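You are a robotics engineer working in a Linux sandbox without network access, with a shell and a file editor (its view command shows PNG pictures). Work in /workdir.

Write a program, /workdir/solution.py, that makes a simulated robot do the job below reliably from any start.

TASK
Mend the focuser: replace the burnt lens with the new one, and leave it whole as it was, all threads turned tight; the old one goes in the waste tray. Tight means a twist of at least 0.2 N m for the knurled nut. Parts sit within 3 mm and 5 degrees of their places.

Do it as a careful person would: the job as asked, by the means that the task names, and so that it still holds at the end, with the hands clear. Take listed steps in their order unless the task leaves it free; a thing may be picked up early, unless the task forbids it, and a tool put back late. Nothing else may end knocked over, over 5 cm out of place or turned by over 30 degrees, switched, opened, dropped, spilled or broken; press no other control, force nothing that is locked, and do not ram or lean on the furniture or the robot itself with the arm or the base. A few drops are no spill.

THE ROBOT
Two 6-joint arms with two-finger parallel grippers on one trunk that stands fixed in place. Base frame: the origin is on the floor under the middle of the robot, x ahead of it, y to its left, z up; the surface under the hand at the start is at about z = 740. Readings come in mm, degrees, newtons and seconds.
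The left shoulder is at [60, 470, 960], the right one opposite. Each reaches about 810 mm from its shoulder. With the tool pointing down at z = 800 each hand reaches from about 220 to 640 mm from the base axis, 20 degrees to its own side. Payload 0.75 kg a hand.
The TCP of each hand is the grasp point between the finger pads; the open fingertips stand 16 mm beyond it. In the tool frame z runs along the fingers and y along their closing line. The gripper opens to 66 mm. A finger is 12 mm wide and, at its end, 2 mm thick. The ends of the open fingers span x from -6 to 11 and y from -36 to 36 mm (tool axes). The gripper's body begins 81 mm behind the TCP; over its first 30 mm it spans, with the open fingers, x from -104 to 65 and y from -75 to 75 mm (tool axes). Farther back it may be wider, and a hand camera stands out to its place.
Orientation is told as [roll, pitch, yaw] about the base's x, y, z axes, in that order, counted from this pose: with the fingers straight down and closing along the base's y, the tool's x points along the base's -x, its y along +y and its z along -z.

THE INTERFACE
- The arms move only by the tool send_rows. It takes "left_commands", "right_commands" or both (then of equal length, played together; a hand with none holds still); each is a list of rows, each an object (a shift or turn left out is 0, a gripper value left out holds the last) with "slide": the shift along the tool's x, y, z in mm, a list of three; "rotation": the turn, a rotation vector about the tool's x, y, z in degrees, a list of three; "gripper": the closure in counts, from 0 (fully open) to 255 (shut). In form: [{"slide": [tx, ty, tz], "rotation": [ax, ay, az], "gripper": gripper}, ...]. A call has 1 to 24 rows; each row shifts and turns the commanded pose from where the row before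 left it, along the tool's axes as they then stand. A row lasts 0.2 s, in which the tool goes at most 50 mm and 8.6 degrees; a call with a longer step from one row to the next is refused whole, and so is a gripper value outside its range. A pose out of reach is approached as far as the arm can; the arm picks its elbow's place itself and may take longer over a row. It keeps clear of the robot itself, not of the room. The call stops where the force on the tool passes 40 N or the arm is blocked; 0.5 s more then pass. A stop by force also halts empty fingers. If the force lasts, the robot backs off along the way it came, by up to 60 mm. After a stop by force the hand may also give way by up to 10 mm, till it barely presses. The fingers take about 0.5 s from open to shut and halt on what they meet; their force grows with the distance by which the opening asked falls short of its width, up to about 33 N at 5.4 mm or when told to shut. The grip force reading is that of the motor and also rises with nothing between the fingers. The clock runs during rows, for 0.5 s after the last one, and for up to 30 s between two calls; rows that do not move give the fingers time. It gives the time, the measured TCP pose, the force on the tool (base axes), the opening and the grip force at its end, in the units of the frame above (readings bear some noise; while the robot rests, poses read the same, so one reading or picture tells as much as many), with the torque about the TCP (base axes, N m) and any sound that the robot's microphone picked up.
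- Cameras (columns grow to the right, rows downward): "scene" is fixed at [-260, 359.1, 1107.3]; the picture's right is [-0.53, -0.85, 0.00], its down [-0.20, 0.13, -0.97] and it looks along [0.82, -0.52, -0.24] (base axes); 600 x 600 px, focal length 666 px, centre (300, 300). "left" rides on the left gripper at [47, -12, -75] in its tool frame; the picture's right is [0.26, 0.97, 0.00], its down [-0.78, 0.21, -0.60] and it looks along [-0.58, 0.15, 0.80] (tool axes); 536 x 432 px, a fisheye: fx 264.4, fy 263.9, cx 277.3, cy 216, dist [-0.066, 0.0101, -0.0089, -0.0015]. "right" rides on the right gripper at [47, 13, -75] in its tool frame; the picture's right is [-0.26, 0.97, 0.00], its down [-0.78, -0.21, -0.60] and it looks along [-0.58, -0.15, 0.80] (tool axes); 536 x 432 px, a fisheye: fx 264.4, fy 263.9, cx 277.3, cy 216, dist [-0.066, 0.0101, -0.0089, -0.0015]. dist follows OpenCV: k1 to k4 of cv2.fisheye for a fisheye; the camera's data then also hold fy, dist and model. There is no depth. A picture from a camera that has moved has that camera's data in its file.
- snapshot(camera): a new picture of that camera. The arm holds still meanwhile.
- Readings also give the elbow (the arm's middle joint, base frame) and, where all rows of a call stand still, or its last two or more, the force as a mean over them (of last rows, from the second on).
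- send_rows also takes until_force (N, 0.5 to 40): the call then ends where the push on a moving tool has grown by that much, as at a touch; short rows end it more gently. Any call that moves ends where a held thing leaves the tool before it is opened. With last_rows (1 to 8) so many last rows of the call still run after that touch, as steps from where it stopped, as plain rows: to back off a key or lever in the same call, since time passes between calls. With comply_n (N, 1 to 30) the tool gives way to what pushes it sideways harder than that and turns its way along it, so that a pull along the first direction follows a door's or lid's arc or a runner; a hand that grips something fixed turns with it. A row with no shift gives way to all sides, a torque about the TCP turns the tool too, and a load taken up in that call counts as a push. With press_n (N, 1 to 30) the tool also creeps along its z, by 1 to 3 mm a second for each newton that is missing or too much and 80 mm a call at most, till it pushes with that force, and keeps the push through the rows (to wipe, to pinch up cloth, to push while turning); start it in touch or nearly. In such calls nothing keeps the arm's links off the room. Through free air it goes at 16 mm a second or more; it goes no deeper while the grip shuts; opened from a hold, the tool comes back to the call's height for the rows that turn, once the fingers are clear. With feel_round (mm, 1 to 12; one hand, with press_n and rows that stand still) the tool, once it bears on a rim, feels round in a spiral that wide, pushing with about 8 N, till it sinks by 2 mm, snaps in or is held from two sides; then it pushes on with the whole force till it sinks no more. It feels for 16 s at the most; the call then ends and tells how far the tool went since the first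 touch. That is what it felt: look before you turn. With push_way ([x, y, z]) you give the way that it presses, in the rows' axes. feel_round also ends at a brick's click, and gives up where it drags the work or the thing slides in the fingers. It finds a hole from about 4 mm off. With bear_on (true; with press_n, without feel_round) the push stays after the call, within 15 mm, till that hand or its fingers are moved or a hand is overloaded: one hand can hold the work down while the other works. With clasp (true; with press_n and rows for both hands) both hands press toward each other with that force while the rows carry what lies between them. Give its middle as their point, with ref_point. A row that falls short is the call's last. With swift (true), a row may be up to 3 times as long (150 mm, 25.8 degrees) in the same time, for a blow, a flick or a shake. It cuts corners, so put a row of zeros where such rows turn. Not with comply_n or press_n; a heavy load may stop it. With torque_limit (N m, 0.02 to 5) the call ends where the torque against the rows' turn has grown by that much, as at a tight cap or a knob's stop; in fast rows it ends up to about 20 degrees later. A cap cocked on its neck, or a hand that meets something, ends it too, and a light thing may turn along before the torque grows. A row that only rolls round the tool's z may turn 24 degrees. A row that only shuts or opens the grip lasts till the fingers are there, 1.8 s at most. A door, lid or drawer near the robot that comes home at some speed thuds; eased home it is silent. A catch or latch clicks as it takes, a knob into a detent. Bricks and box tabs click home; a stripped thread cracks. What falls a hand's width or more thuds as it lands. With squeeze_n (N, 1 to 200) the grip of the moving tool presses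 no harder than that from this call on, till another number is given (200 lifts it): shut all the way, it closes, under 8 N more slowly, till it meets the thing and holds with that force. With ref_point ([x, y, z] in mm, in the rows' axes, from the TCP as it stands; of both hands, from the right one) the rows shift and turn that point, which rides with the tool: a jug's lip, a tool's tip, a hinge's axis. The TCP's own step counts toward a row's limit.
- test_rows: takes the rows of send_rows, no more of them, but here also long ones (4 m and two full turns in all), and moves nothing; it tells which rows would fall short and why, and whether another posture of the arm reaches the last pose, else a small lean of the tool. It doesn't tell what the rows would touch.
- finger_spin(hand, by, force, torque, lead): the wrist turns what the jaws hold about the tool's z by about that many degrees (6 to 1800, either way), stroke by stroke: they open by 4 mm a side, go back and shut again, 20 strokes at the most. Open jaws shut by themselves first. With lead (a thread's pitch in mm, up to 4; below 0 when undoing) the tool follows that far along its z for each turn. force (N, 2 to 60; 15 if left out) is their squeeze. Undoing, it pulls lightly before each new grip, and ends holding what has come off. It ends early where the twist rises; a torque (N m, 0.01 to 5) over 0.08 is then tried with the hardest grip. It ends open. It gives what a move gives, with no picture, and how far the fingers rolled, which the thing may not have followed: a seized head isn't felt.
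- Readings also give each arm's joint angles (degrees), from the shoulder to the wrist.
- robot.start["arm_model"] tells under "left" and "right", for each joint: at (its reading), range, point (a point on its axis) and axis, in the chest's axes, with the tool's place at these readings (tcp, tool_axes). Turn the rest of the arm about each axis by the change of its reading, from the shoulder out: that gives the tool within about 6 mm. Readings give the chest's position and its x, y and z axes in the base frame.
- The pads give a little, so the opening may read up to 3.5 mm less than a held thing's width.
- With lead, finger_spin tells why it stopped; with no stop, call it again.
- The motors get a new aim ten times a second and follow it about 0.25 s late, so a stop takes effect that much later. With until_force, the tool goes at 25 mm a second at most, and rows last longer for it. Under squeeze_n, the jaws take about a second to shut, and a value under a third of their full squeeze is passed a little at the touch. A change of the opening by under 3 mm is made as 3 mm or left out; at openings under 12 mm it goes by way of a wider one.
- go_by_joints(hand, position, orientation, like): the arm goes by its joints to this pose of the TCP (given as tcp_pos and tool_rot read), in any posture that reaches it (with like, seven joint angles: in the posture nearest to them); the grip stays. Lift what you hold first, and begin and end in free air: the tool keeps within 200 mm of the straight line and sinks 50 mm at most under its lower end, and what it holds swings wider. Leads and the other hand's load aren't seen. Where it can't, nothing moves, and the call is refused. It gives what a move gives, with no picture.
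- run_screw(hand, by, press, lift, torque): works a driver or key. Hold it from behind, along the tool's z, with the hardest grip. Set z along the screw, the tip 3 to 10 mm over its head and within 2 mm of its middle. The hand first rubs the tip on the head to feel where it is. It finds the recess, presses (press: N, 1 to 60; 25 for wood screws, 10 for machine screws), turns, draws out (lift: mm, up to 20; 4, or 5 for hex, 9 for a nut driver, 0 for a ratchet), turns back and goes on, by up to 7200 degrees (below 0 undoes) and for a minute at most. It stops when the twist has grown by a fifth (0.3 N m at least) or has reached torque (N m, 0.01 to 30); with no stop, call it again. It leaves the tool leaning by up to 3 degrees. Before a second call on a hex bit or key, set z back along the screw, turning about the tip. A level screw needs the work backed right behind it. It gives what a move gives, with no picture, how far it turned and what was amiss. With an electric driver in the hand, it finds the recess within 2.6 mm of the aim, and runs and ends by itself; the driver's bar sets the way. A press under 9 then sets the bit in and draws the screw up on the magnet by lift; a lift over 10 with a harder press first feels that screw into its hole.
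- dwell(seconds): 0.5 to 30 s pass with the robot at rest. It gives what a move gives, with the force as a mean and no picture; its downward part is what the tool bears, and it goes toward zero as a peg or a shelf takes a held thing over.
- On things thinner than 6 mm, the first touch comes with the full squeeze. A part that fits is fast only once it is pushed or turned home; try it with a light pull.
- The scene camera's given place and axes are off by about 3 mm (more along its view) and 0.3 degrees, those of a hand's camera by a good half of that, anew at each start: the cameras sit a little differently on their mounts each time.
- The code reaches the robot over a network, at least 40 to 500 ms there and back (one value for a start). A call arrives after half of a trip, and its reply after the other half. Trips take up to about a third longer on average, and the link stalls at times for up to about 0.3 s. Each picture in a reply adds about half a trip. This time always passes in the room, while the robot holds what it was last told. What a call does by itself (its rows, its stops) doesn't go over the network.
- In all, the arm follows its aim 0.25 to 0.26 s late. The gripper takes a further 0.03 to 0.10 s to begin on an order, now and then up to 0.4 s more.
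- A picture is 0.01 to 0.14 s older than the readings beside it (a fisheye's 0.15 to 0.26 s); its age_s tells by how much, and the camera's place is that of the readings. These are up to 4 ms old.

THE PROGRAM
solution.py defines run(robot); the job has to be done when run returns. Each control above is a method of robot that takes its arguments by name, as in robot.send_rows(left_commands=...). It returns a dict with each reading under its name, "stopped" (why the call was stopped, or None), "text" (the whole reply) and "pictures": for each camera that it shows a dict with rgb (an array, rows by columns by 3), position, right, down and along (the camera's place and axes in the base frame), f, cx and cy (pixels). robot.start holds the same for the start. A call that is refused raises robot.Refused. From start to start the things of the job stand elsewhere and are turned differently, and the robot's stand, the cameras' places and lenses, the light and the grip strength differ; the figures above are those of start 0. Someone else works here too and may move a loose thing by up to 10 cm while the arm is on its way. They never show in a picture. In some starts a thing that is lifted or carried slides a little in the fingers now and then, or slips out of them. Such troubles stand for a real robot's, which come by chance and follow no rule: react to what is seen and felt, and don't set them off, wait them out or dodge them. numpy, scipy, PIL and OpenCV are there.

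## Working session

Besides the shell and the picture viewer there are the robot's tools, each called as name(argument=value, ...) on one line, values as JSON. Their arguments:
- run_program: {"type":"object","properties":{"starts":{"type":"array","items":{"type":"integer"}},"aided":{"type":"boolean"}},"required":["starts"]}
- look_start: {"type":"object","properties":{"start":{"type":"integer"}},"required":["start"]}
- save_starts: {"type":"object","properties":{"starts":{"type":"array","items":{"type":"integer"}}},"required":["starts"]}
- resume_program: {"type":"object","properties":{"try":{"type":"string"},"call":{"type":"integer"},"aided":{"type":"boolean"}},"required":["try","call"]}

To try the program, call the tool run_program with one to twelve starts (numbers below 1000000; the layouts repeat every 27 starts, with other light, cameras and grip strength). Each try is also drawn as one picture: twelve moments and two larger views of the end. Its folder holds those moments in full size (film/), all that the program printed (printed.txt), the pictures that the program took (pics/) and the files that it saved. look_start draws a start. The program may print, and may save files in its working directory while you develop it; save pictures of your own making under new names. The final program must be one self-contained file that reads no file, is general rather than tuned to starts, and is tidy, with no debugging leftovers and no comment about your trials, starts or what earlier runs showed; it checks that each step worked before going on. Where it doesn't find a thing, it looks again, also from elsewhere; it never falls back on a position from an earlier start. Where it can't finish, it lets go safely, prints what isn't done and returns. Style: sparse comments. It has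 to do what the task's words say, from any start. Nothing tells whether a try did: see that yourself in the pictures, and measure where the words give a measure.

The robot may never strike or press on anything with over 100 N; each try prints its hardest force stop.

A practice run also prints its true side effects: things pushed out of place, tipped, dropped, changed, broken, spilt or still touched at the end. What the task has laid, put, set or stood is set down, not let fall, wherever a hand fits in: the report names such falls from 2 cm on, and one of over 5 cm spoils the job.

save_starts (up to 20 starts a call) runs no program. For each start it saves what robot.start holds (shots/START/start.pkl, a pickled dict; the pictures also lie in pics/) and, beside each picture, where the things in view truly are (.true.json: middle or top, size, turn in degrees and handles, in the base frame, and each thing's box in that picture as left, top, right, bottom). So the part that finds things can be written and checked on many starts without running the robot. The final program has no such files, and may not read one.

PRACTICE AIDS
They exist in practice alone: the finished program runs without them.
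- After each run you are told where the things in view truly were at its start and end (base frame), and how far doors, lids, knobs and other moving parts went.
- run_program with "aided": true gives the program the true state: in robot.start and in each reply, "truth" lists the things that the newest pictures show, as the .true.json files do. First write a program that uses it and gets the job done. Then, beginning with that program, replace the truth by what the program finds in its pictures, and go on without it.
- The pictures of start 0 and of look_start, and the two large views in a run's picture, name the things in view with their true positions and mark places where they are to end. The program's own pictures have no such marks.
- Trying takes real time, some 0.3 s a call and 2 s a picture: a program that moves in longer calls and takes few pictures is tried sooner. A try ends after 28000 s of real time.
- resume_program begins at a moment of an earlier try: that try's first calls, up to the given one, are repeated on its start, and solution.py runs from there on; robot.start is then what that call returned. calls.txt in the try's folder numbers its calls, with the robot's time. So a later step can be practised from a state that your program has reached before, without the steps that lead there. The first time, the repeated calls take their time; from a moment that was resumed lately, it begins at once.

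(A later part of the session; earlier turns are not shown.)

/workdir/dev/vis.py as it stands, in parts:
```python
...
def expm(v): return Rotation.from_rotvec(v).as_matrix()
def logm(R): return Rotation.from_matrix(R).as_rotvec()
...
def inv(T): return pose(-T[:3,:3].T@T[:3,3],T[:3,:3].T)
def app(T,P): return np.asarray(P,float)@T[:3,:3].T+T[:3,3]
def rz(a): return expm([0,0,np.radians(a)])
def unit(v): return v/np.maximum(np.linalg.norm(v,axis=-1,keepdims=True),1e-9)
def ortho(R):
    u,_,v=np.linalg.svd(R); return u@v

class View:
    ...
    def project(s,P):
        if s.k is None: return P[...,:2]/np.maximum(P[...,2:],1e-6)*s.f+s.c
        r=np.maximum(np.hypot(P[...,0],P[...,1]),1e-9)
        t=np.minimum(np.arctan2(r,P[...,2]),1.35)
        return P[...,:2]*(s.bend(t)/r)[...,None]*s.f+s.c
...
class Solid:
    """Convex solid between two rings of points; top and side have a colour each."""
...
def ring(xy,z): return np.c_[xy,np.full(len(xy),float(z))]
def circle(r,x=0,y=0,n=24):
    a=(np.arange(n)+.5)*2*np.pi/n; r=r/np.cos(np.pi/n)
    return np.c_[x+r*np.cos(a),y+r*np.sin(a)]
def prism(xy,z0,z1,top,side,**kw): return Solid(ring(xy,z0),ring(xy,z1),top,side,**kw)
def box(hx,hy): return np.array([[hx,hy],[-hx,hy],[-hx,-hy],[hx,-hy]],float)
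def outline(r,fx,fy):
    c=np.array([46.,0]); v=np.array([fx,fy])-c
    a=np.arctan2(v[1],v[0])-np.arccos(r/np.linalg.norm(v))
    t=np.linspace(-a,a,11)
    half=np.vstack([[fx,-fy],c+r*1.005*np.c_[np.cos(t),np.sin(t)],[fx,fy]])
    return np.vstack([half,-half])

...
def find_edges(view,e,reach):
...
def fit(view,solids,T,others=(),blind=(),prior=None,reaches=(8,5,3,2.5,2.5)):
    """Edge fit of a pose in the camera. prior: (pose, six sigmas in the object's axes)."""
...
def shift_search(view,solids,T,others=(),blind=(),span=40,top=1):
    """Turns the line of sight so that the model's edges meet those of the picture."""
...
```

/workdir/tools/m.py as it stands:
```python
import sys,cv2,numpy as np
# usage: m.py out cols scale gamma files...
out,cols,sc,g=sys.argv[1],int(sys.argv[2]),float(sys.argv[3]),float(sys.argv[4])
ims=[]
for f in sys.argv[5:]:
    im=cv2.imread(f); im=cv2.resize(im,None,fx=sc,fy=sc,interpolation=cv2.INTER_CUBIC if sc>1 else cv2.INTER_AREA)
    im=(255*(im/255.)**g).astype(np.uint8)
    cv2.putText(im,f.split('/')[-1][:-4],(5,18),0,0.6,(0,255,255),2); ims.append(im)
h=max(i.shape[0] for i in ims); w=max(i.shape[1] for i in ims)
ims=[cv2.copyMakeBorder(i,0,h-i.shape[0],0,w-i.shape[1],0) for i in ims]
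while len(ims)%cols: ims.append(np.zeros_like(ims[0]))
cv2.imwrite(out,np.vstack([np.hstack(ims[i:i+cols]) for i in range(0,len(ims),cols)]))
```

View /workdir/tmp/a.png

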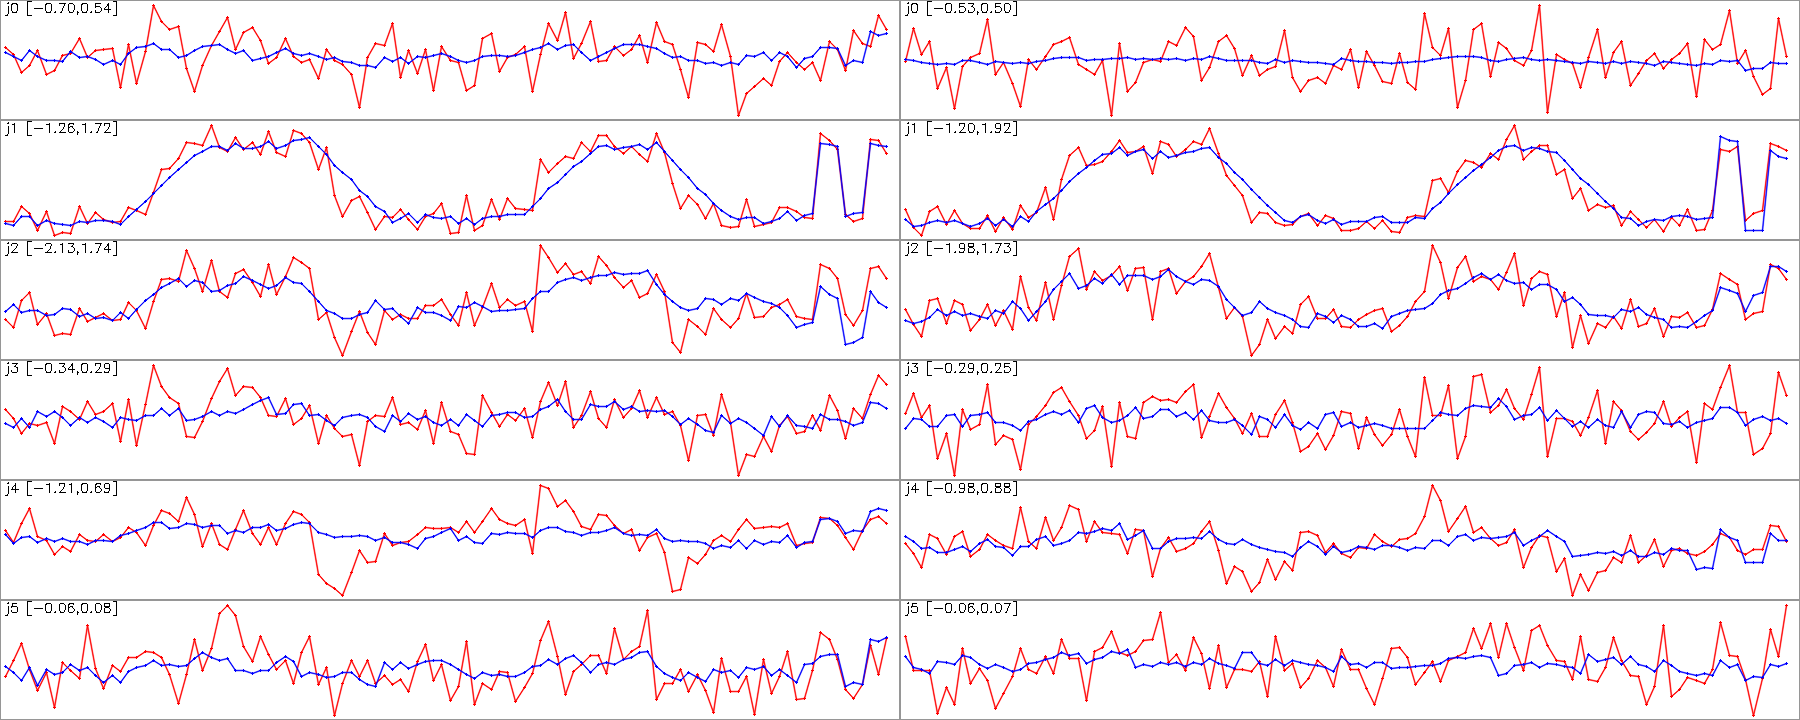

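```bash
cd /workdir; cat > dev/models.py <<'E'
from vis import *
MR=ortho(np.array([[-.256,-.7757,-.5769],[.9667,-.2055,-.1526],[0,-.5968,.8024]]))
def mount(s):
    if s=='right': return pose([47.2,12.6,-76],MR)
    return pose([47.2,-12.6,-76],np.diag([1,-1,1])@MR@np.diag([-1,1,1]))
DARK=(50,50,50)
def fingers(w):
    out=[]
    for sg in (-1,1):
        f=lambda q:np.array([[x,sg*(w/2+y)] for x,y in q])
        tip=ring(f([(7.75,0),(-1.76,0),(-1.76,3),(7.75,3)]),15.85)
        mid=ring(f([(15.34,3.5),(-14.5,3.5),(-14.5,17.4),(15.34,17.4)]),-20)
        out.append(Solid(mid,tip,DARK,DARK))
        out.append(Solid(ring(f([(28,7.5),(-33,7.5),(-33,30),(28,30)]),-72),mid,DARK,DARK))
        out.append(prism(f([(28,6),(10,6),(10,28),(28,28)]),-72,-33,DARK,DARK))
    return out
def finger_edges(w):
    A0,A,B,C,D=np.array([[7.75,0,15.85],[7.75,3,15.85],[-1.76,0,15.85],[-21.63,5.46,-40],[15.34,17.37,-20]])
    P,T=[],[]
    for sg in (-1,1):
        for a,b,us in ((A0,B,np.linspace(.2,.8,8)),(B,C,np.linspace(.04,.9,20)),(D,A,np.linspace(.35,.94,14))):
            P.append((a+(b-a)*us[:,None]+[0,w/2,0])*[1,sg,1]); T.append(np.tile((b-a)*[sg,1,sg],(len(us),1)))
    return np.vstack(P),unit(np.vstack(T))
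def fit_mount(view,side,w,M):
    P,T=finger_edges(w); M0=mount(side)
    for reach in (14,8,4,3):
        uv=view.project(app(inv(M),P)); n=unit(view.project(app(inv(M),P+.1*T))-uv)[:,::-1]*[-1,1]
        off,q=find_edges(view,dict(uv=uv,n=n,a=np.full((len(P),3),40.),b=np.full((len(P),3),170.)),reach)
        target=(uv*n).sum(1)+off
        res=lambda d:(view.project(app(inv(M),P-d))*n).sum(1)-target
        for it in range(4):
            r=res(np.zeros(3)); J=np.array([(res(d*.01)-r)/.01 for d in np.eye(3)]).T
            wt=q/(1+(r/(reach/(2+2*it)))**2)**2
            M=pose(-np.linalg.solve((J.T*wt)@J+np.eye(3)*.05,(J.T*wt)@r+.05*(M[:3,3]-M0[:3,3])))@M
    return M,float(np.mean((q>0)&(np.abs(res(np.zeros(3)))<.6)))

COL=dict(base=((100,103,115),(70,73,85)),ped=((200,200,205),(150,150,155)),blue=((70,120,210),(90,115,180)),green=((40,150,90),(40,95,65)),black=((75,75,88),(40,40,48)),red=((200,50,45),(125,40,40)),white=((238,236,238),(165,167,175)),gold=((235,195,105),(190,160,85)),copper=((220,130,80),(220,135,90)),steel=((235,235,235),(200,200,200)))
def disc(r,x,y,z,col,n=12,**kw): return prism(circle(r,x,y,n),z-.05,z+.02,col,col,rims=(0,1),upright=False,**kw)
OUT=outline(13,20,24.1)
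def nut_model(x=0,z=0,hole=True):
    S=[prism(circle(12.3,x),z+5,z+14,*COL['gold'],rims=(1,1))]
    if hole: S.append(disc(3.9,x,0,z+14,(90,75,50)))
    return S
def plate_model(kind,z=0,weight=1,details=True):
    th=18 if kind=='green' else 12
    S=[prism(OUT,z,z+th,*COL[kind],weight=weight)]
    if not details: return S
    if kind=='white': S.append(Solid(ring(circle(11.3),z+12),ring(circle(3),z+31),*COL['copper'],weight=weight*.5))
    if kind=='black':
        S.append(disc(15,0,0,z+15.5,(215,175,60),24,weight=weight))
    return S
STACK=(('blue',18),('green',34),('black',56),('red',72),('white',88))
def stand_model(n=5,nuts=(-1,1)):
    S=[prism(box(85,60),0,13,*COL['base'],step=5,weight=.15)]
    for x in (-1,1):
        for y in (-1,1): S.append(prism(circle(3.8,x*72.1,y*47.1,12),13,14.3,*COL['steel'],upright=False,weight=3))
    for i,(kind,z) in enumerate(STACK[:n]): S+=plate_model(kind,z,1 if i==n-1 else 0,i==n-1)
    for x in (-1,1):
        if x in nuts: S+=nut_model(46*x,100,False)+[disc(2.9,46*x,0,114,(255,255,255),weight=.5)]
        else: S.append(prism(circle(3,46*x,0,12),STACK[n-1][1]+12,113.5,*COL['steel'],weight=0))
    return S
E
cat > dev/hand.py <<'E'
from models import *
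import pickle
np.set_printoptions(precision=2,suppress=True,linewidth=200)
DOWN=np.diag([-1.,1,-1]); JOINTS=[0,1,3,4,5,6]
SLACK=np.array([.3,2.5,.9,.3,.45,.3])
LOG=[]
def from_rpy(rpy): return Rotation.from_euler('xyz',rpy,degrees=True).as_matrix()@DOWN
def yaw_of(R): return np.degrees(np.arctan2(R[1,0],R[0,0]))
def wrap(a,period=360): return (a+period/2)%period-period/2
def angle(R): return np.degrees(np.linalg.norm(logm(R)))
def tool_at(p,yaw): return pose(p,rz(yaw)@DOWN)

class Hand:
    def __init__(s,robot,side):
        s.robot,s.side=robot,side
        m=robot.start['arm_model'][side]; chest=np.array(robot.start['chest position'])
        s.at=np.array(m['at'])[JOINTS]; s.pts=np.array(m['point'])[JOINTS]+[0,0,chest[2]]; s.axes=unit(np.array(m['axis'])[JOINTS])
        s.home=pose(np.array(m['tcp'])+[0,0,chest[2]],ortho(np.array(m['tool_axes']).T))
        s.shoulder=s.pts[1]
        s.dp,s.dR=np.zeros(3),np.eye(3); s.lag=np.zeros(6); s.mount=mount(side)
        s.read(robot.start)
    def fk(s,q,jac=False):
        T=np.eye(4);P,A=[],[]
        for pt,ax,a in zip(s.pts,s.axes,np.radians(q-s.at)):
            P.append(app(T,pt));A.append(T[:3,:3]@ax);R=expm(ax*a);T=T@pose(pt-R@pt,R)
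        T=T@s.home
        if not jac: return T
        return T,np.radians(np.vstack([np.cross(A,T[:3,3]-np.array(P)).T,np.array(A).T]))
    def ik(s,T,q):
        q=np.array(q,float)
        for _ in range(40):
            F,J=s.fk(q,True)
            dq=np.linalg.lstsq(J,np.r_[T[:3,3]-F[:3,3],logm(T[:3,:3]@F[:3,:3].T)],rcond=None)[0]
            q+=dq*min(1,15/max(np.abs(dq).max(),1e-9))
            if np.abs(dq).max()<1e-3: return q
    def read(s,d):
        s.d=d; s.raw=pose(d[s.side+'_tcp_pos'],from_rpy(d[s.side+'_tool_rot']))
        q=np.array(d[s.side+'_joint angles'])[JOINTS]; fine=s.ik(s.raw,q)
        s.q=fine if fine is not None and np.abs(fine-q).max()<1 else q
        s.width=d[s.side+'_width']; s.force=np.array(d[s.side+'_wrist_force']); s.torque=np.array(d[s.side+'_wrist_torque'])
        return d
    def true(s,T): return pose(T[:3,3]+s.dp,s.dR@T[:3,:3])
    def untrue(s,T): return pose(T[:3,3]-s.dp,s.dR.T@T[:3,:3])
    @property
    def pose(s): return s.true(s.raw)
    def send(s,rows,**kw):
        d=s.read(s.robot.send_rows(**{s.side+'_commands':rows},**kw)); LOG.append(('rows',s.side,{k:v for k,v in d.items() if k!='pictures'},kw)); return d
    def play(s,aims,still=1,free=True,**kw):
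        """Sends joint aims as rows."""
        prev=s.fk(s.q+s.lag); rows=[]
        for a in aims:
            T=s.fk(a); D=inv(prev)@T; prev=T
            k=int(max(1,np.ceil(np.linalg.norm(D[:3,3])/45),np.ceil(angle(D[:3,:3])/8)))
            rv=logm(D[:3,:3])/k
            for i in range(k): rows.append(dict(slide=(expm(rv*i).T@D[:3,3]/k).tolist(),rotation=np.degrees(rv).tolist()))
        rows+=[{}]*still
        for i in range(0,len(rows),24):
            d=s.send(rows[i:i+24],**kw)
            if d['stopped']: s.lag*=0; return d
        s.lag=aims[-1]-s.q
        if free: s.lag=np.clip(s.lag,-SLACK/2,SLACK/2)
        return d
    def path(s,T,step=25,turn=None):
        A=s.raw; B=s.untrue(T); rv=logm(B[:3,:3]@A[:3,:3].T)
        if turn is not None:
            rv0=logm(rz(-turn)@B[:3,:3]@A[:3,:3].T)
        n=int(max(1,np.ceil(np.linalg.norm(B[:3,3]-A[:3,3])/step),np.ceil(max(np.degrees(np.linalg.norm(rv)),abs(turn or 0))/7)))
        qs=[s.q]
        for u in np.arange(1,n+1)/n:
            R=expm(rv*u) if turn is None else rz(turn*u)@expm(rv0*u)
            q=s.ik(pose(A[:3,3]+(B[:3,3]-A[:3,3])*u,R@A[:3,:3]),qs[-1])
            if q is None or abs(q[5])>172 or q[2]<18: return None
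            qs.append(q)
        return qs
    def move(s,T,step=25,**kw):
        qs=s.path(T,step)
        if qs is None:
            t=wrap(yaw_of(T[:3,:3]@s.pose[:3,:3].T)); qs=s.path(T,step,t-360*np.sign(t))
        lag=s.lag.copy(); aims=[]
        for a,b in zip(qs,qs[1:]):
            lag=np.clip(lag+(b-a)*SLACK/.15,-SLACK/2,SLACK/2); aims.append(b+lag)
        return s.play(aims,**kw)
    def error(s,T):
        return T[:3,3]-s.pose[:3,3],np.degrees(logm(T[:3,:3]@s.pose[:3,:3].T))
    def settle(s,T,side=.3,up=1.,turn=.4,tries=8,show=False):
        for i in range(tries):
            dp,dr=s.error(T)
            if show: print('  settle',dp,dr,s.lag)
            if np.hypot(*dp[:2])<side and abs(dp[2])<up and np.abs(dr).max()<turn: return True
            J=s.fk(s.q,True)[1]; W=np.r_[1/side,1/side,1/up,np.full(3,np.degrees(1)/turn)]
            e=np.r_[dp,s.dR.T@np.radians(dr)]*W; Jw=J*W[:,None]
            cost=np.array([2,2,2,1,1,1.])
            dq=np.linalg.solve(Jw.T@Jw+np.diag(cost**2),Jw.T@e)
            for j in (1,2):
                if dq[j]*s.lag[j]<0 and abs(dq[j])<.15: cost[j]=100
            dq=np.linalg.solve(Jw.T@Jw+np.diag(cost**2),Jw.T@e)
            want=np.clip(s.lag+dq*SLACK/.1,-SLACK/2,SLACK/2)
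            s.play([s.q+dq+s.lag+(want-s.lag)*.8])
        return False
    def grip(s,width,**kw):
        return s.send([dict(gripper=float(np.clip(255*(1-width/66),0,255))),{}],**kw)
    def look(s,tag=''):
        pic=s.robot.snapshot(camera=s.side)['pictures'][s.side]; v=View(pic)
        v.raw=v.T@inv(mount(s.side)); v.hand=s
        LOG.append(('look',s.side,tag,pic,dict(raw=s.raw,dp=s.dp,dR=s.dR,mount=s.mount,width=s.width)))
        return v
    def camera(s): return s.pose@s.mount
    def blind(s): return [(fingers(s.width),inv(s.mount))]

def see_stand(h,W,S,tag='',span=30):
    v=h.look(tag); T=inv(h.camera())@W
    T=shift_search(v,S,T,blind=h.blind(),span=span)[0]
    T,sc,e=fit(v,S,T,blind=h.blind(),reaches=(10,6,4,3,2.5))
    W=h.camera()@T; Q=expm(np.cross(W[:3,2],[0,0,1])); h.dR=Q@h.dR
    W=h.camera()@T; h.dp=h.dp+[0,0,740-W[2,3]]; W=h.camera()@T
    print('stand',tag,round(sc,2),W[:3,3],round(yaw_of(W),2),'dR',np.degrees(logm(h.dR)),'dp',h.dp,'cam-tcp',(inv(h.raw)@v.raw)[:3,3])
    LOG.append(('fit',T,W))
    return W
def extra(d):
    return [l for l in d['text'].split('\n') if not l.startswith(('left_','right_','chest','clock')) and 'allow' not in l]
E
cat > solution.py <<'E'
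import sys;sys.path.insert(0,'/workdir/dev')
from hand import *
def run(robot):
  try:
    T={t['name']:t for t in robot.start['truth']}
    c=T['service stand']['centre']; yaw=T['service stand']['yaw']
    W=pose([c[0],c[1],740],rz(yaw))
    h=Hand(robot,'right'); l=Hand(robot,'left')
    l.move(tool_at([300,350,1030],0))
    h.mount,q=fit_mount(View(robot.start['pictures']['right']),'right',66,h.mount); print(q,h.mount[:3,3])
    S=stand_model()
    y=wrap(yaw-20,180)+20
    h.move(tool_at([c[0],c[1],940],y)); W=see_stand(h,W,S); 
    h.mount,q=fit_mount(h.look(),'right',66,h.mount); print(q,h.mount[:3,3])
    x=-1 if np.linalg.norm(app(W,[-46,0,0])-h.shoulder)<np.linalg.norm(app(W,[46,0,0])-h.shoulder) else 1
    h.grip(42)
    for z in (150,135):
        G=tool_at(app(W,[46*x,0,z]),y)@pose([-1,0,0]); h.move(G); h.settle(G,show=True); W=see_stand(h,W,S)
        h.read(robot.dwell(seconds=1)); W=see_stand(h,W,S)
    G=tool_at(app(W,[46*x,0,105+16]),y)@pose([-1,0,0]); h.move(G); h.settle(G,show=True); W=see_stand(h,W,S)
    print('nut in tool',app(inv(h.pose)@W,[46*x,0,114]))
    for i in range(4):
        d=h.read(robot.finger_spin(hand='right',by=-720,force=40,lead=-1)); print(d['text'] if i==0 else extra(d),h.width,h.pose[:3,3],h.q,[(t['centre'],t['yaw']) for t in d['truth'] if 'nut' in t['name']])
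        h.look('spin')
        if h.width<27: break
  finally: pickle.dump(LOG,open('log.pkl','wb'))
E
```

```text
(no output)
```

run_program(starts=[7], aided=true)

```text
start 7: the program ran to its end; ended at 310 s after 46 calls; force stops 0; side effects: none; picture: runs/007_start7/film.png
truly, at the start (base frame, mm): service stand middle [484.0, -212.0, 797.0], turned -39.0 degrees; collimator middle [484.0, -212.0, 766.0], turned -39.0 degrees; spacer block middle [484.0, -212.0, 785.0], turned -39.0 degrees; lens middle [623.0, -283.0, 748.0], turned -72.0 degrees; cover glass middle [484.0, -212.0, 820.0], turned -39.0 degrees; nozzle plate middle [484.0, -212.0, 843.0], turned -39.0 degrees; knurled nut middle [448.0, -183.0, 847.0], turned -39.0 degrees; knurled nut middle [520.0, -241.0, 847.0], turned -39.0 degrees; burnt lens middle [484.0, -212.0, 804.0], turned -39.0 degrees; waste tray top [510.0, 180.0, 744.0], turned -90.0 degrees; waste tray middle [510.0, 180.0, 755.0], turned -90.0 degrees; cylinder barrel middle [245.0, 240.0, 765.0], turned -81.0 degrees
truly, at the end (base frame, mm): service stand middle [484.0, -210.0, 797.0], turned -40.0 degrees; collimator middle [484.0, -210.0, 766.0], turned -40.0 degrees; spacer block middle [484.0, -210.0, 785.0], turned -40.0 degrees; lens middle [623.0, -283.0, 748.0], turned -72.0 degrees; cover glass middle [484.0, -210.0, 820.0], turned -40.0 degrees; nozzle plate middle [484.0, -210.0, 843.0], turned -40.0 degrees; knurled nut middle [448.0, -181.0, 853.0], turned -36.0 degrees; knurled nut middle [519.0, -240.0, 847.0], turned -39.0 degrees; burnt lens middle [484.0, -210.0, 804.0], turned -40.0 degrees; waste tray top [510.0, 180.0, 744.0], turned -90.0 degrees; cylinder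 barrel middle [245.0, 240.0, 765.0], turned -81.0 degrees; waste tray middle [510.0, 180.0, 755.0], turned -90.0 degrees; leaflet middle [838.0, -130.0, 873.0], turned -93.0 degrees
 cam-tcp [ 1.32 -0.12 -0.1 ]
stand  0.82 [ 484.85 -209.49  740.  ] -39.04 dR [ 1.8   3.14 -0.02] dp [0.   0.   1.36] cam-tcp [ 1.33 -0.21 -0.1 ]
  settle [-0.3  -0.35  0.14] [-0.1  0.1 -0.3] [-0.12  1.25  0.43 -0.07 -0.06  0.15]
  settle [0.6  0.45 1.54] [ 0.16 -0.23 -0.1 ] [-0.15  1.08  0.28 -0.02  0.07  0.15]
  settle [-0.2   0.45  2.14] [ 0.21 -0.01 -0.1 ] [-0.12  0.98  0.27  0.03 -0.17  0.15]
  settle [-0.1   0.25  2.04] [ 0.22 -0.02 -0.  ] [-0.14 -1.05  0.3   0.15  0.2   0.04]
  settle [1.   0.65 1.64] [ 0.38 -0.28 -0.1 ] [-0.15 -1.25  0.31  0.15 -0.06 -0.09]
  settle [-0.1  -0.45 -2.36] [-0.37  0.07 -0.1 ] [-0.07 -0.92  0.26 -0.15 -0.14  0.15]
  settle [-0.5  -0.45 -2.26] [-0.31  0.28  0.1 ] [ 0.01  1.08  0.39 -0.14 -0.1   0.02]
  settle [ 0.4   0.15 -0.06] [-0.08  0.09  0.1 ] [ 0.03  1.25  0.29 -0.13  0.16 -0.15]
stand  0.83 [ 484.88 -209.4   740.  ] -39.01 dR [ 1.8   3.19 -0.02] dp [0.   0.   1.06] cam-tcp [ 1.49 -0.31 -0.03]
nut in tool [0.76 0.87 5.16]
clock: 111.8
left_tcp_pos: [294.4, 352.3, 1034.7]
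left_tool_rot: [-1.1, -0.4, 0.1]
left_wrist_force: [-0.3, -0.6, 0.5]
left_mean force: [-0.09, 0.21, 0.05]
left_wrist_torque: [0.0, -0.04, -0.01]
left_width: 66.0
left_gripper_force: 0.1
left_joint angles: [26.0, -18.5, 0.0, 114.1, 0.9, 83.6, 25.9]
left_elbow: [25.1, 486.9, 1262.8]
right_tcp_pos: [451.5, -174.8, 855.2]
right_tool_rot: [3.7, 1.9, -145.8]
right_wrist_force: [3.5, 5.8, 3.3]
right_mean force: [3.18, 4.34, 3.24]
right_wrist_torque: [-0.13, 0.07, -0.01]
right_width: 65.3
right_gripper_force: 0.1
right_joint angles: [38.6, 32.7, 0.0, 82.1, -4.3, 63.7, -173.8]
right_elbow: [226.0, -338.1, 1180.0]
chest position: [-0.1, 0.1, 960.0]
chest axes: [[1.0, 0.0, 0.0001], [0.0, 1.0, -0.0001], [-0.0001, 0.0001, 1.0]]
fingers rolled: -412.0
strokes: 5 65.3 [ 451.5  -174.8   856.26] [  38.58   32.69   82.13   -4.29   63.6  -173.75] [([448.0, -183.0, 848.0], 12.0), ([520.0, -241.0, 847.0], -39.0)]
['fingers rolled: -256.0', 'strokes: 6'] 55.1 [ 448.7  -178.4   856.56] [  38.49   32.     83.29   -4.42   63.33 -153.84] [([449.0, -181.0, 849.0], -95.0), ([519.0, -240.0, 847.0], -40.0)]
['fingers rolled: -720.0', 'strokes: 5'] 37.0 [ 448.7  -178.4   857.66] [  38.39   31.87   83.26   -4.14   63.43 -152.77] [([449.0, -181.0, 852.0], -93.0), ([519.0, -240.0, 847.0], -39.0)]
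['fingers rolled: -420.0', 'strokes: 7'] 35.6 [ 448.6  -178.5   858.86] [  38.37   31.76   83.21   -4.08   63.61 -149.74] [([448.0, -181.0, 853.0], -36.0), ([519.0, -240.0, 847.0], -39.0)]
```

```bash
cd /workdir; head -42 runs/007_start7/printed.txt | cut -c1-200; cat runs/007_start7/calls.txt | tail -12; cd runs/007_start7/pics; python3 /workdir/tools/m.py /workdir/tmp/a.png 3 1.1 0.9 $(ls *right.png | tail -6)
```

```text
0.7976190476190477 [ 45.11  12.56 -77.  ]
stand  0.9 [ 485.64 -209.61  740.  ] -39.81 dR [2.33 3.03 0.  ] dp [0.   0.   1.54] cam-tcp [ 1.23 -0.29  0.19]
0.9642857142857143 [ 45.1   12.58 -76.83]
  settle [2.97 1.92 5.76] [ 0.55 -0.73 -0.2 ] [ 0.12 -1.25 -0.14 -0.15 -0.21  0.15]
  settle [0.17 1.32 1.86] [ 0.09  0.29 -0.1 ] [ 0.05 -1.16 -0.45  0.13  0.23  0.12]
  settle [-0.53 -0.28 -1.24] [-0.04  0.27 -0.  ] [ 0.07 -1.25 -0.09  0.15 -0.13  0.1 ]
  settle [-0.03 -0.08 -1.64] [-0.03  0.13 -0.  ] [-0.05 -1.18 -0.08  0.15  0.15 -0.11]
  settle [-0.03 -0.18 -1.64] [-0.09  0.05 -0.  ] [-0.1   0.92 -0.03  0.09 -0.1  -0.09]
  settle [0.07 0.12 2.06] [ 0.07 -0.21 -0.1 ] [-0.07  0.96 -0.08 -0.06 -0.08  0.09]
  settle [0.17 1.02 1.66] [ 0.37 -0.2   0.3 ] [-0.02 -1.   -0.29  0.08  0.01 -0.15]
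  settle [-0.23 -0.18 -0.04] [ 0.28 -0.12 -0.  ] [ 0.02 -1.25 -0.1   0.15 -0.23 -0.15]
stand  0.84 [ 484.92 -209.32  740.  ] -39.13 dR [ 1.89  3.31 -0.02] dp [0.   0.   0.91] cam-tcp [ 1.42 -0.18  0.12]
stand  0.82 [ 484.98 -209.37  740.  ] -39.32 dR [ 1.86  3.21 -0.02] dp [0.   0.   1.03] cam-tcp [ 1.33 -0.17 -0.1 ]
  settle [-0.13 -0.66  1.07] [-0.28  0.01 -0.1 ] [-0.11  1.19  0.33 -0.08  0.14  0.07]
  settle [-1.03  0.74  1.77] [ 0.06  0.12 -0.1 ] [0.02 1.07 0.36 0.04 0.23 0.15]
  settle [ 0.27 -0.16  1.77] [-0.19 -0.19 -0.1 ] [ 0.15 -0.95  0.32 -0.15  0.23  0.15]
  settle [-0.03  0.14  1.37] [0.03 0.02 0.5 ] [ 0.12 -1.25  0.32 -0.02  0.23 -0.15]
  settle [ 0.37 -0.16 -0.03] [-0.07  0.1   0.1 ] [ 0.12 -1.19  0.25 -0.1   0.23 -0.15]
  settle [-0.03  0.44 -0.93] [ 0.04  0.26 -0.2 ] [ 0.01 -1.07  0.23  0.05 -0.03 -0.03]
  settle [-0.03  0.34 -1.13] [-0.02  0.18 -0.1 ] [-0.08 -1.07  0.3   0.15 -0.23  0.15]
  settle [-0.23 -0.36 -1.13] [-0.22  0.22  0.2 ] [-0.08  0.91  0.32  0.1  -0.18 -0.03]
stand  0.84 [ 484.82 -209.53  740.  ] -39.1 dR [ 1.84  3.25 -0.02] dp [0.   0.   1.43] cam-tcp [ 1.32 -0.12 -0.1 ]
stand  0.82 [ 484.85 -209.49  740.  ] -39.04 dR [ 1.8   3.14 -0.02] dp [0.   0.   1.36] cam-tcp [ 1.33 -0.21 -0.1 ]
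  settle [-0.3  -0.35  0.14] [-0.1  0.1 -0.3] [-0.12  1.25  0.43 -0.07 -0.06  0.15]
  settle [0.6  0.45 1.54] [ 0.16 -0.23 -0.1 ] [-0.15  1.08  0.28 -0.02  0.07  0.15]
  settle [-0.2   0.45  2.14] [ 0.21 -0.01 -0.1 ] [-0.12  0.98  0.27  0.03 -0.17  0.15]
  settle [-0.1   0.25  2.04] [ 0.22 -0.02 -0.  ] [-0.14 -1.05  0.3   0.15  0.2   0.04]
  settle [1.   0.65 1.64] [ 0.38 -0.28 -0.1 ] [-0.15 -1.25  0.31  0.15 -0.06 -0.09]
  settle [-0.1  -0.45 -2.36] [-0.37  0.07 -0.1 ] [-0.07 -0.92  0.26 -0.15 -0.14  0.15]
  settle [-0.5  -0.45 -2.26] [-0.31  0.28  0.1 ] [ 0.01  1.08  0.39 -0.14 -0.1   0.02]
  settle [ 0.4   0.15 -0.06] [-0.08  0.09  0.1 ] [ 0.03  1.25  0.29 -0.13  0.16 -0.15]
stand  0.83 [ 484.88 -209.4   740.  ] -39.01 dR [ 1.8   3.19 -0.02] dp [0.   0.   1.06] cam-tcp [ 1.49 -0.31 -0.03]
nut in tool [0.76 0.87 5.16]
clock: 111.8
left_tcp_pos: [294.4, 352.3, 1034.7]
left_tool_rot: [-1.1, -0.4, 0.1]
left_wrist_force: [-0.3, -0.6, 0.5]
left_mean force: [-0.09, 0.21, 0.05]
left_wrist_torque: [0.0, -0.04, -0.01]
left_width: 66.0
left_gripper_force: 0.1
left_joint angles: [26.0, -18.5, 0.0, 114.1, 0.9, 83.6, 25.9]
35 35.6 s send_rows
36 36.5 s send_rows
37 37.5 s send_rows
38 37.6 s snapshot
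39 111.8 s finger_spin
40 111.8 s snapshot
41 181.2 s finger_spin
42 181.2 s snapshot
43 240.5 s finger_spin
44 240.6 s snapshot
45 310.1 s finger_spin
46 310.1 s snapshot
```

View /workdir/tmp/a.png

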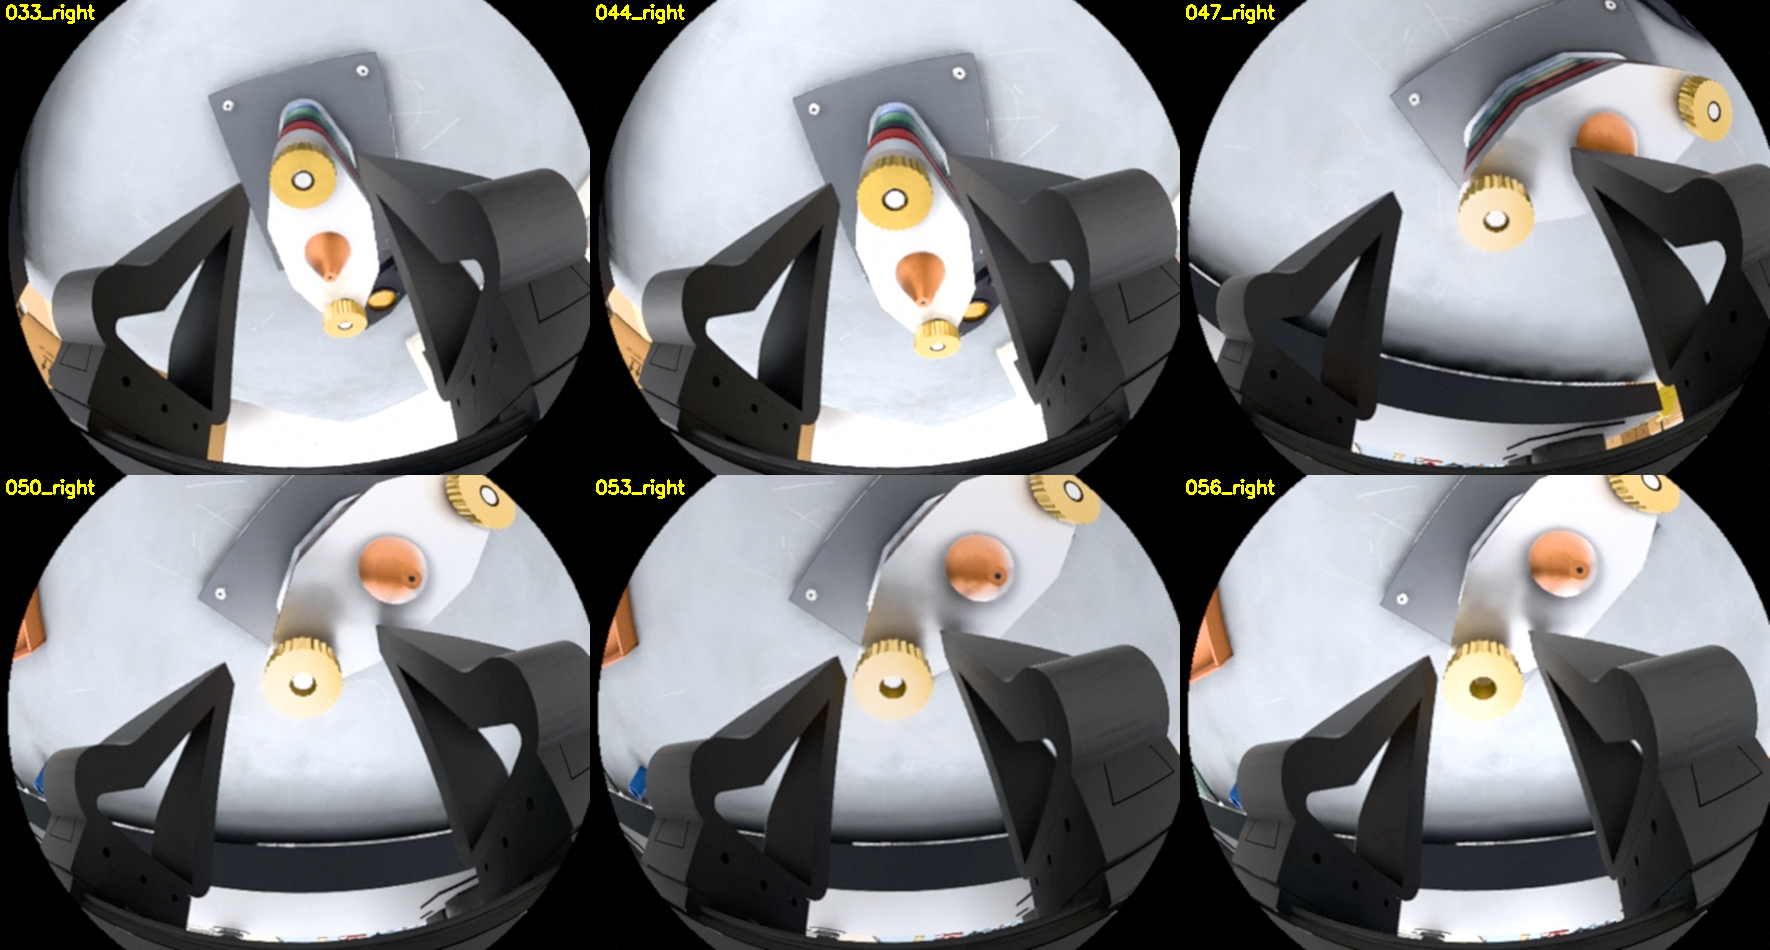

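```bash
cd /workdir; python3 - <<'E'
s=open('dev/hand.py').read()
s=s.replace("for k,v in d.items() if k!='pictures'},kw))","for k,v in d.items() if k!='pictures'},kw,rows))")
s=s.replace("def settle(s,T,side=.3,up=1.,turn=.4,tries=8,show=False):","def settle(s,T,side=.4,up=1.5,turn=.5,tries=6,show=False):")
s=s.replace("    def grip(s,","""    def roll_angle(s): return s.q[5]*np.sign(s.axes[5]@s.home[:3,2])
    def roll(s,deg,first=(),last=(),**kw):
        n=int(np.ceil(abs(deg)/23.5))
        return s.send(list(first)+[dict(rotation=[0,0,deg/n])]*n+list(last),**kw)
    def grip(s,""")
s+='''
def jaw(w): return dict(gripper=float(np.clip(255*(1-w/66),0,255)))
def truth(d,name): return [(t['centre'],t['yaw'],t['tilt']) for t in d.get('truth',[]) if name in t['name'] and 'centre' in t]
'''
open('dev/hand.py','w').write(s)
E
cat > solution.py <<'E'
import sys;sys.path.insert(0,'/workdir/dev')
from hand import *
def run(robot):
  try:
    T={t['name']:t for t in robot.start['truth']}
    c=T['service stand']['centre']; yaw=T['service stand']['yaw']
    W=pose([c[0],c[1],740],rz(yaw))
    h=Hand(robot,'right'); l=Hand(robot,'left')
    l.move(tool_at([300,350,1030],0))
    S=stand_model()
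    y=wrap(yaw-20,180)+20
    h.move(tool_at([c[0],c[1],940],y)); 
    h.mount,q=fit_mount(h.look(),'right',66,h.mount); print(q,h.mount[:3,3]); W=see_stand(h,W,S)
    x=-1 if np.linalg.norm(app(W,[-46,0,0])-h.shoulder)<np.linalg.norm(app(W,[46,0,0])-h.shoulder) else 1
    h.grip(36)
    G=tool_at(app(W,[46*x,0,140]),y)@pose([-1,0,0]); h.move(G); W=see_stand(h,W,S)
    h.roll(160-h.roll_angle())
    y=yaw_of(h.pose[:3,:3]@DOWN)
    G=tool_at(app(W,[46*x,0,140]),y)@pose([-1,0,0]); h.move(G); W=see_stand(h,W,S)
    total=0
    for i in range(16):
        z=107.5+16+total/360*1.25
        G=tool_at(app(W,[46*x,0,z]),y)@pose([-1,0,0]); h.settle(G,side=.6) if i else (h.move(G),h.settle(G))
        e0=h.error(G)[0]
        h.send([jaw(0)]); w=h.width; z0=h.pose[2,3]; a0=h.roll_angle()
        d=h.roll(-320); total+=a0-h.roll_angle()
        z1=h.pose[2,3]; F=h.force; tq=h.torque; lag=h.lag.copy()
        h.move(pose([0,0,5])@h.pose,free=False); z2=h.pose[2,3]
        print(i,round(total),'err',e0,'w',w,h.width,d['right_gripper_force'],'z',round(z0-G[2,3],1),round(z1-z0,1),round(z2-z1,1),'F',F,tq,'pull',h.force,h.lag,extra(d),truth(d,'nut')[x>0],truth(d,'stand'))
        if z2-z1>3.5: break
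        h.play([h.q+lag*[1,0,0,1,1,1]])
        h.roll(160-h.roll_angle(),first=[jaw(34),{}])
    h.move(pose([0,0,15])@h.pose); h.look('held'); print(truth(h.d,'nut'))
    h.move(pose([0,0,15])@h.pose); h.roll(150); h.look('held')
    pickle.dump((W,h.dp,h.dR,h.mount,x),open('/workdir/tmp/state.pkl','wb'))
  finally: pickle.dump(LOG,open('log.pkl','wb'))
E
```

```text
(no output)
```

run_program(starts=[7], aided=true)

```text
start 7: the program ran to its end; ended at 150 s after 104 calls; force stops 0; side effects: none; picture: runs/008_start7/film.png
truly, at the start (base frame, mm): service stand middle [484.0, -212.0, 797.0], turned -39.0 degrees; collimator middle [484.0, -212.0, 766.0], turned -39.0 degrees; spacer block middle [484.0, -212.0, 785.0], turned -39.0 degrees; lens middle [623.0, -283.0, 748.0], turned -72.0 degrees; cover glass middle [484.0, -212.0, 820.0], turned -39.0 degrees; nozzle plate middle [484.0, -212.0, 843.0], turned -39.0 degrees; knurled nut middle [448.0, -183.0, 847.0], turned -39.0 degrees; knurled nut middle [520.0, -241.0, 847.0], turned -39.0 degrees; burnt lens middle [484.0, -212.0, 804.0], turned -39.0 degrees; waste tray top [510.0, 180.0, 744.0], turned -90.0 degrees; waste tray middle [510.0, 180.0, 755.0], turned -90.0 degrees; cylinder barrel middle [245.0, 240.0, 765.0], turned -81.0 degrees
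truly, at the end (base frame, mm): service stand middle [470.0, -199.0, 797.0], turned -43.0 degrees; collimator middle [470.0, -199.0, 766.0], turned -43.0 degrees; spacer block middle [470.0, -199.0, 785.0], turned -43.0 degrees; lens middle [623.0, -283.0, 748.0], turned -72.0 degrees; cover glass middle [470.0, -199.0, 820.0], turned -43.0 degrees; nozzle plate middle [470.0, -199.0, 843.0], turned -43.0 degrees; knurled nut middle [437.0, -168.0, 854.0], turned -101.0 degrees; knurled nut middle [504.0, -231.0, 847.0], turned -43.0 degrees; burnt lens middle [470.0, -199.0, 804.0], turned -43.0 degrees; waste tray top [510.0, 180.0, 744.0], turned -90.0 degrees; cylinder barrel middle [245.0, 240.0, 765.0], turned -81.0 degrees; leaflet middle [838.0, -130.0, 873.0], turned -93.0 degrees; waste tray middle [510.0, 180.0, 755.0], turned -90.0 degrees
([448.0, -183.0, 848.0], -83.0, 0) [([484.0, -212.0, 797.0], -39.0, 0)]
1 638 err [-0.21  0.42 -0.9 ] w 23.4 23.1 32.8 z 0.9 0.8 0.1 F [3.7 3.9 0.1] [0.17 0.1  0.  ] pull [  0.2   1.8 -14.5] [ 0.12 -1.67 -0.74  0.02  0.76  0.64] [] ([447.0, -184.0, 849.0], -122.0, 0) [([483.0, -212.0, 797.0], -38.0, 0)]
2 958 err [ 0.19  0.22 -0.2 ] w 23.4 23.4 33.2 z 0.1 0.8 0.2 F [-5.5 -3.9  3.9] [-0.07  0.08 -0.03] pull [  3.2   3.2 -12.8] [ 0.06 -1.65 -0.75  0.22  0.84  0.5 ] [] ([446.0, -184.0, 850.0], -164.0, 0) [([483.0, -212.0, 797.0], -38.0, 0)]
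3 1277 err [-0.31 -0.18  0.21] w 22.8 22.8 33.3 z -0.0 0.6 0.5 F [ 3.3  2.9 -0.4] [-0.19 -0.03 -0.02] pull [ -1.8  -2.3 -17.5] [ 0.14 -1.59 -0.79  0.01  0.23  0.3 ] [] ([446.0, -184.0, 851.0], 155.0, 0) [([483.0, -212.0, 797.0], -38.0, 0)]
4 1596 err [0.29 0.02 0.62] w 23.1 23.1 32.6 z -0.7 0.7 0.3 F [ 0.4  1.  -0.3] [-0.3   0.04 -0.03] pull [ -1.5  -2.  -13.5] [ 0.02 -1.61 -0.78  0.    0.27  0.91] [] ([445.0, -185.0, 852.0], 110.0, 0) [([481.0, -213.0, 797.0], -37.0, 0)]
5 1671 err [0.09 0.12 0.23] w 20.8 0.0 25.5 z -0.2 1.3 2.0 F [3.5 3.  1.4] [-0.05  0.16 -0.02] pull [-3.2 -2.8 -2.7] [ 0.09 -1.6  -0.46  0.1   0.08 -0.11] ['stopped in row 4 (right hand): the held thing left the tool; the commanded pose is now the measured one'] ([442.0, -187.0, 852.0], 113.0, 0) [([480.0, -213.0, 797.0], -36.0, 0)]
6 1962 err [ 0.39 -0.18  0.89] w 21.1 0.0 26.1 z -0.5 3.3 0.1 F [3.1 2.3 0.7] [-0.1   0.13 -0.07] pull [-2.9 -2.7 -0.8] [ 0.07 -1.64 -0.75 -0.35  0.01  0.17] ['stopped in row 13 (right hand): the held thing left the tool; the commanded pose is now the measured one'] ([447.0, -176.0, 853.0], -43.0, 0) [([481.0, -206.0, 797.0], -41.0, 0)]
7 2282 err [-0.51 -0.08  1.  ] w 22.8 22.8 33.4 z -1.0 1.1 0.2 F [-7.9  1.2  0. ] [ 0.    0.12 -0.02] pull [ -7.7   1.9 -10.9] [ 0.16 -1.62 -0.8   0.13  0.88  0.53] [] ([445.0, -174.0, 854.0], 95.0, 0) [([480.0, -204.0, 797.0], -40.0, 0)]
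8 2600 err [ 1.29 -0.98  0.51] w 22.8 22.8 32.5 z -0.6 1.0 0.7 F [-13.    2.8   0.1] [0.26 0.1  0.03] pull [-12.1   2.9 -10.1] [-0.03 -1.63 -0.68 -0.17  0.71  0.87] [] ([448.0, -179.0, 854.0], -175.0, 0) [([483.0, -208.0, 797.0], -39.0, 0)]
9 2920 err [-8.71  9.52 -2.58] w 0.0 0.0 25.9 z -2.3 -2.2 8.9 F [2.8 1.  2.7] [-0.11  0.09  0.02] pull [ 2.5  2.2 -1.2] [ 0.13 -1.14  0.17 -0.18 -0.06  0.59] ['stops so far: 1'] ([437.0, -168.0, 854.0], -101.0, 0) [([470.0, -199.0, 797.0], -43.0, 0)]
[([437.0, -168.0, 854.0], -101.0, 0), ([504.0, -231.0, 847.0], -43.0, 0)]
```

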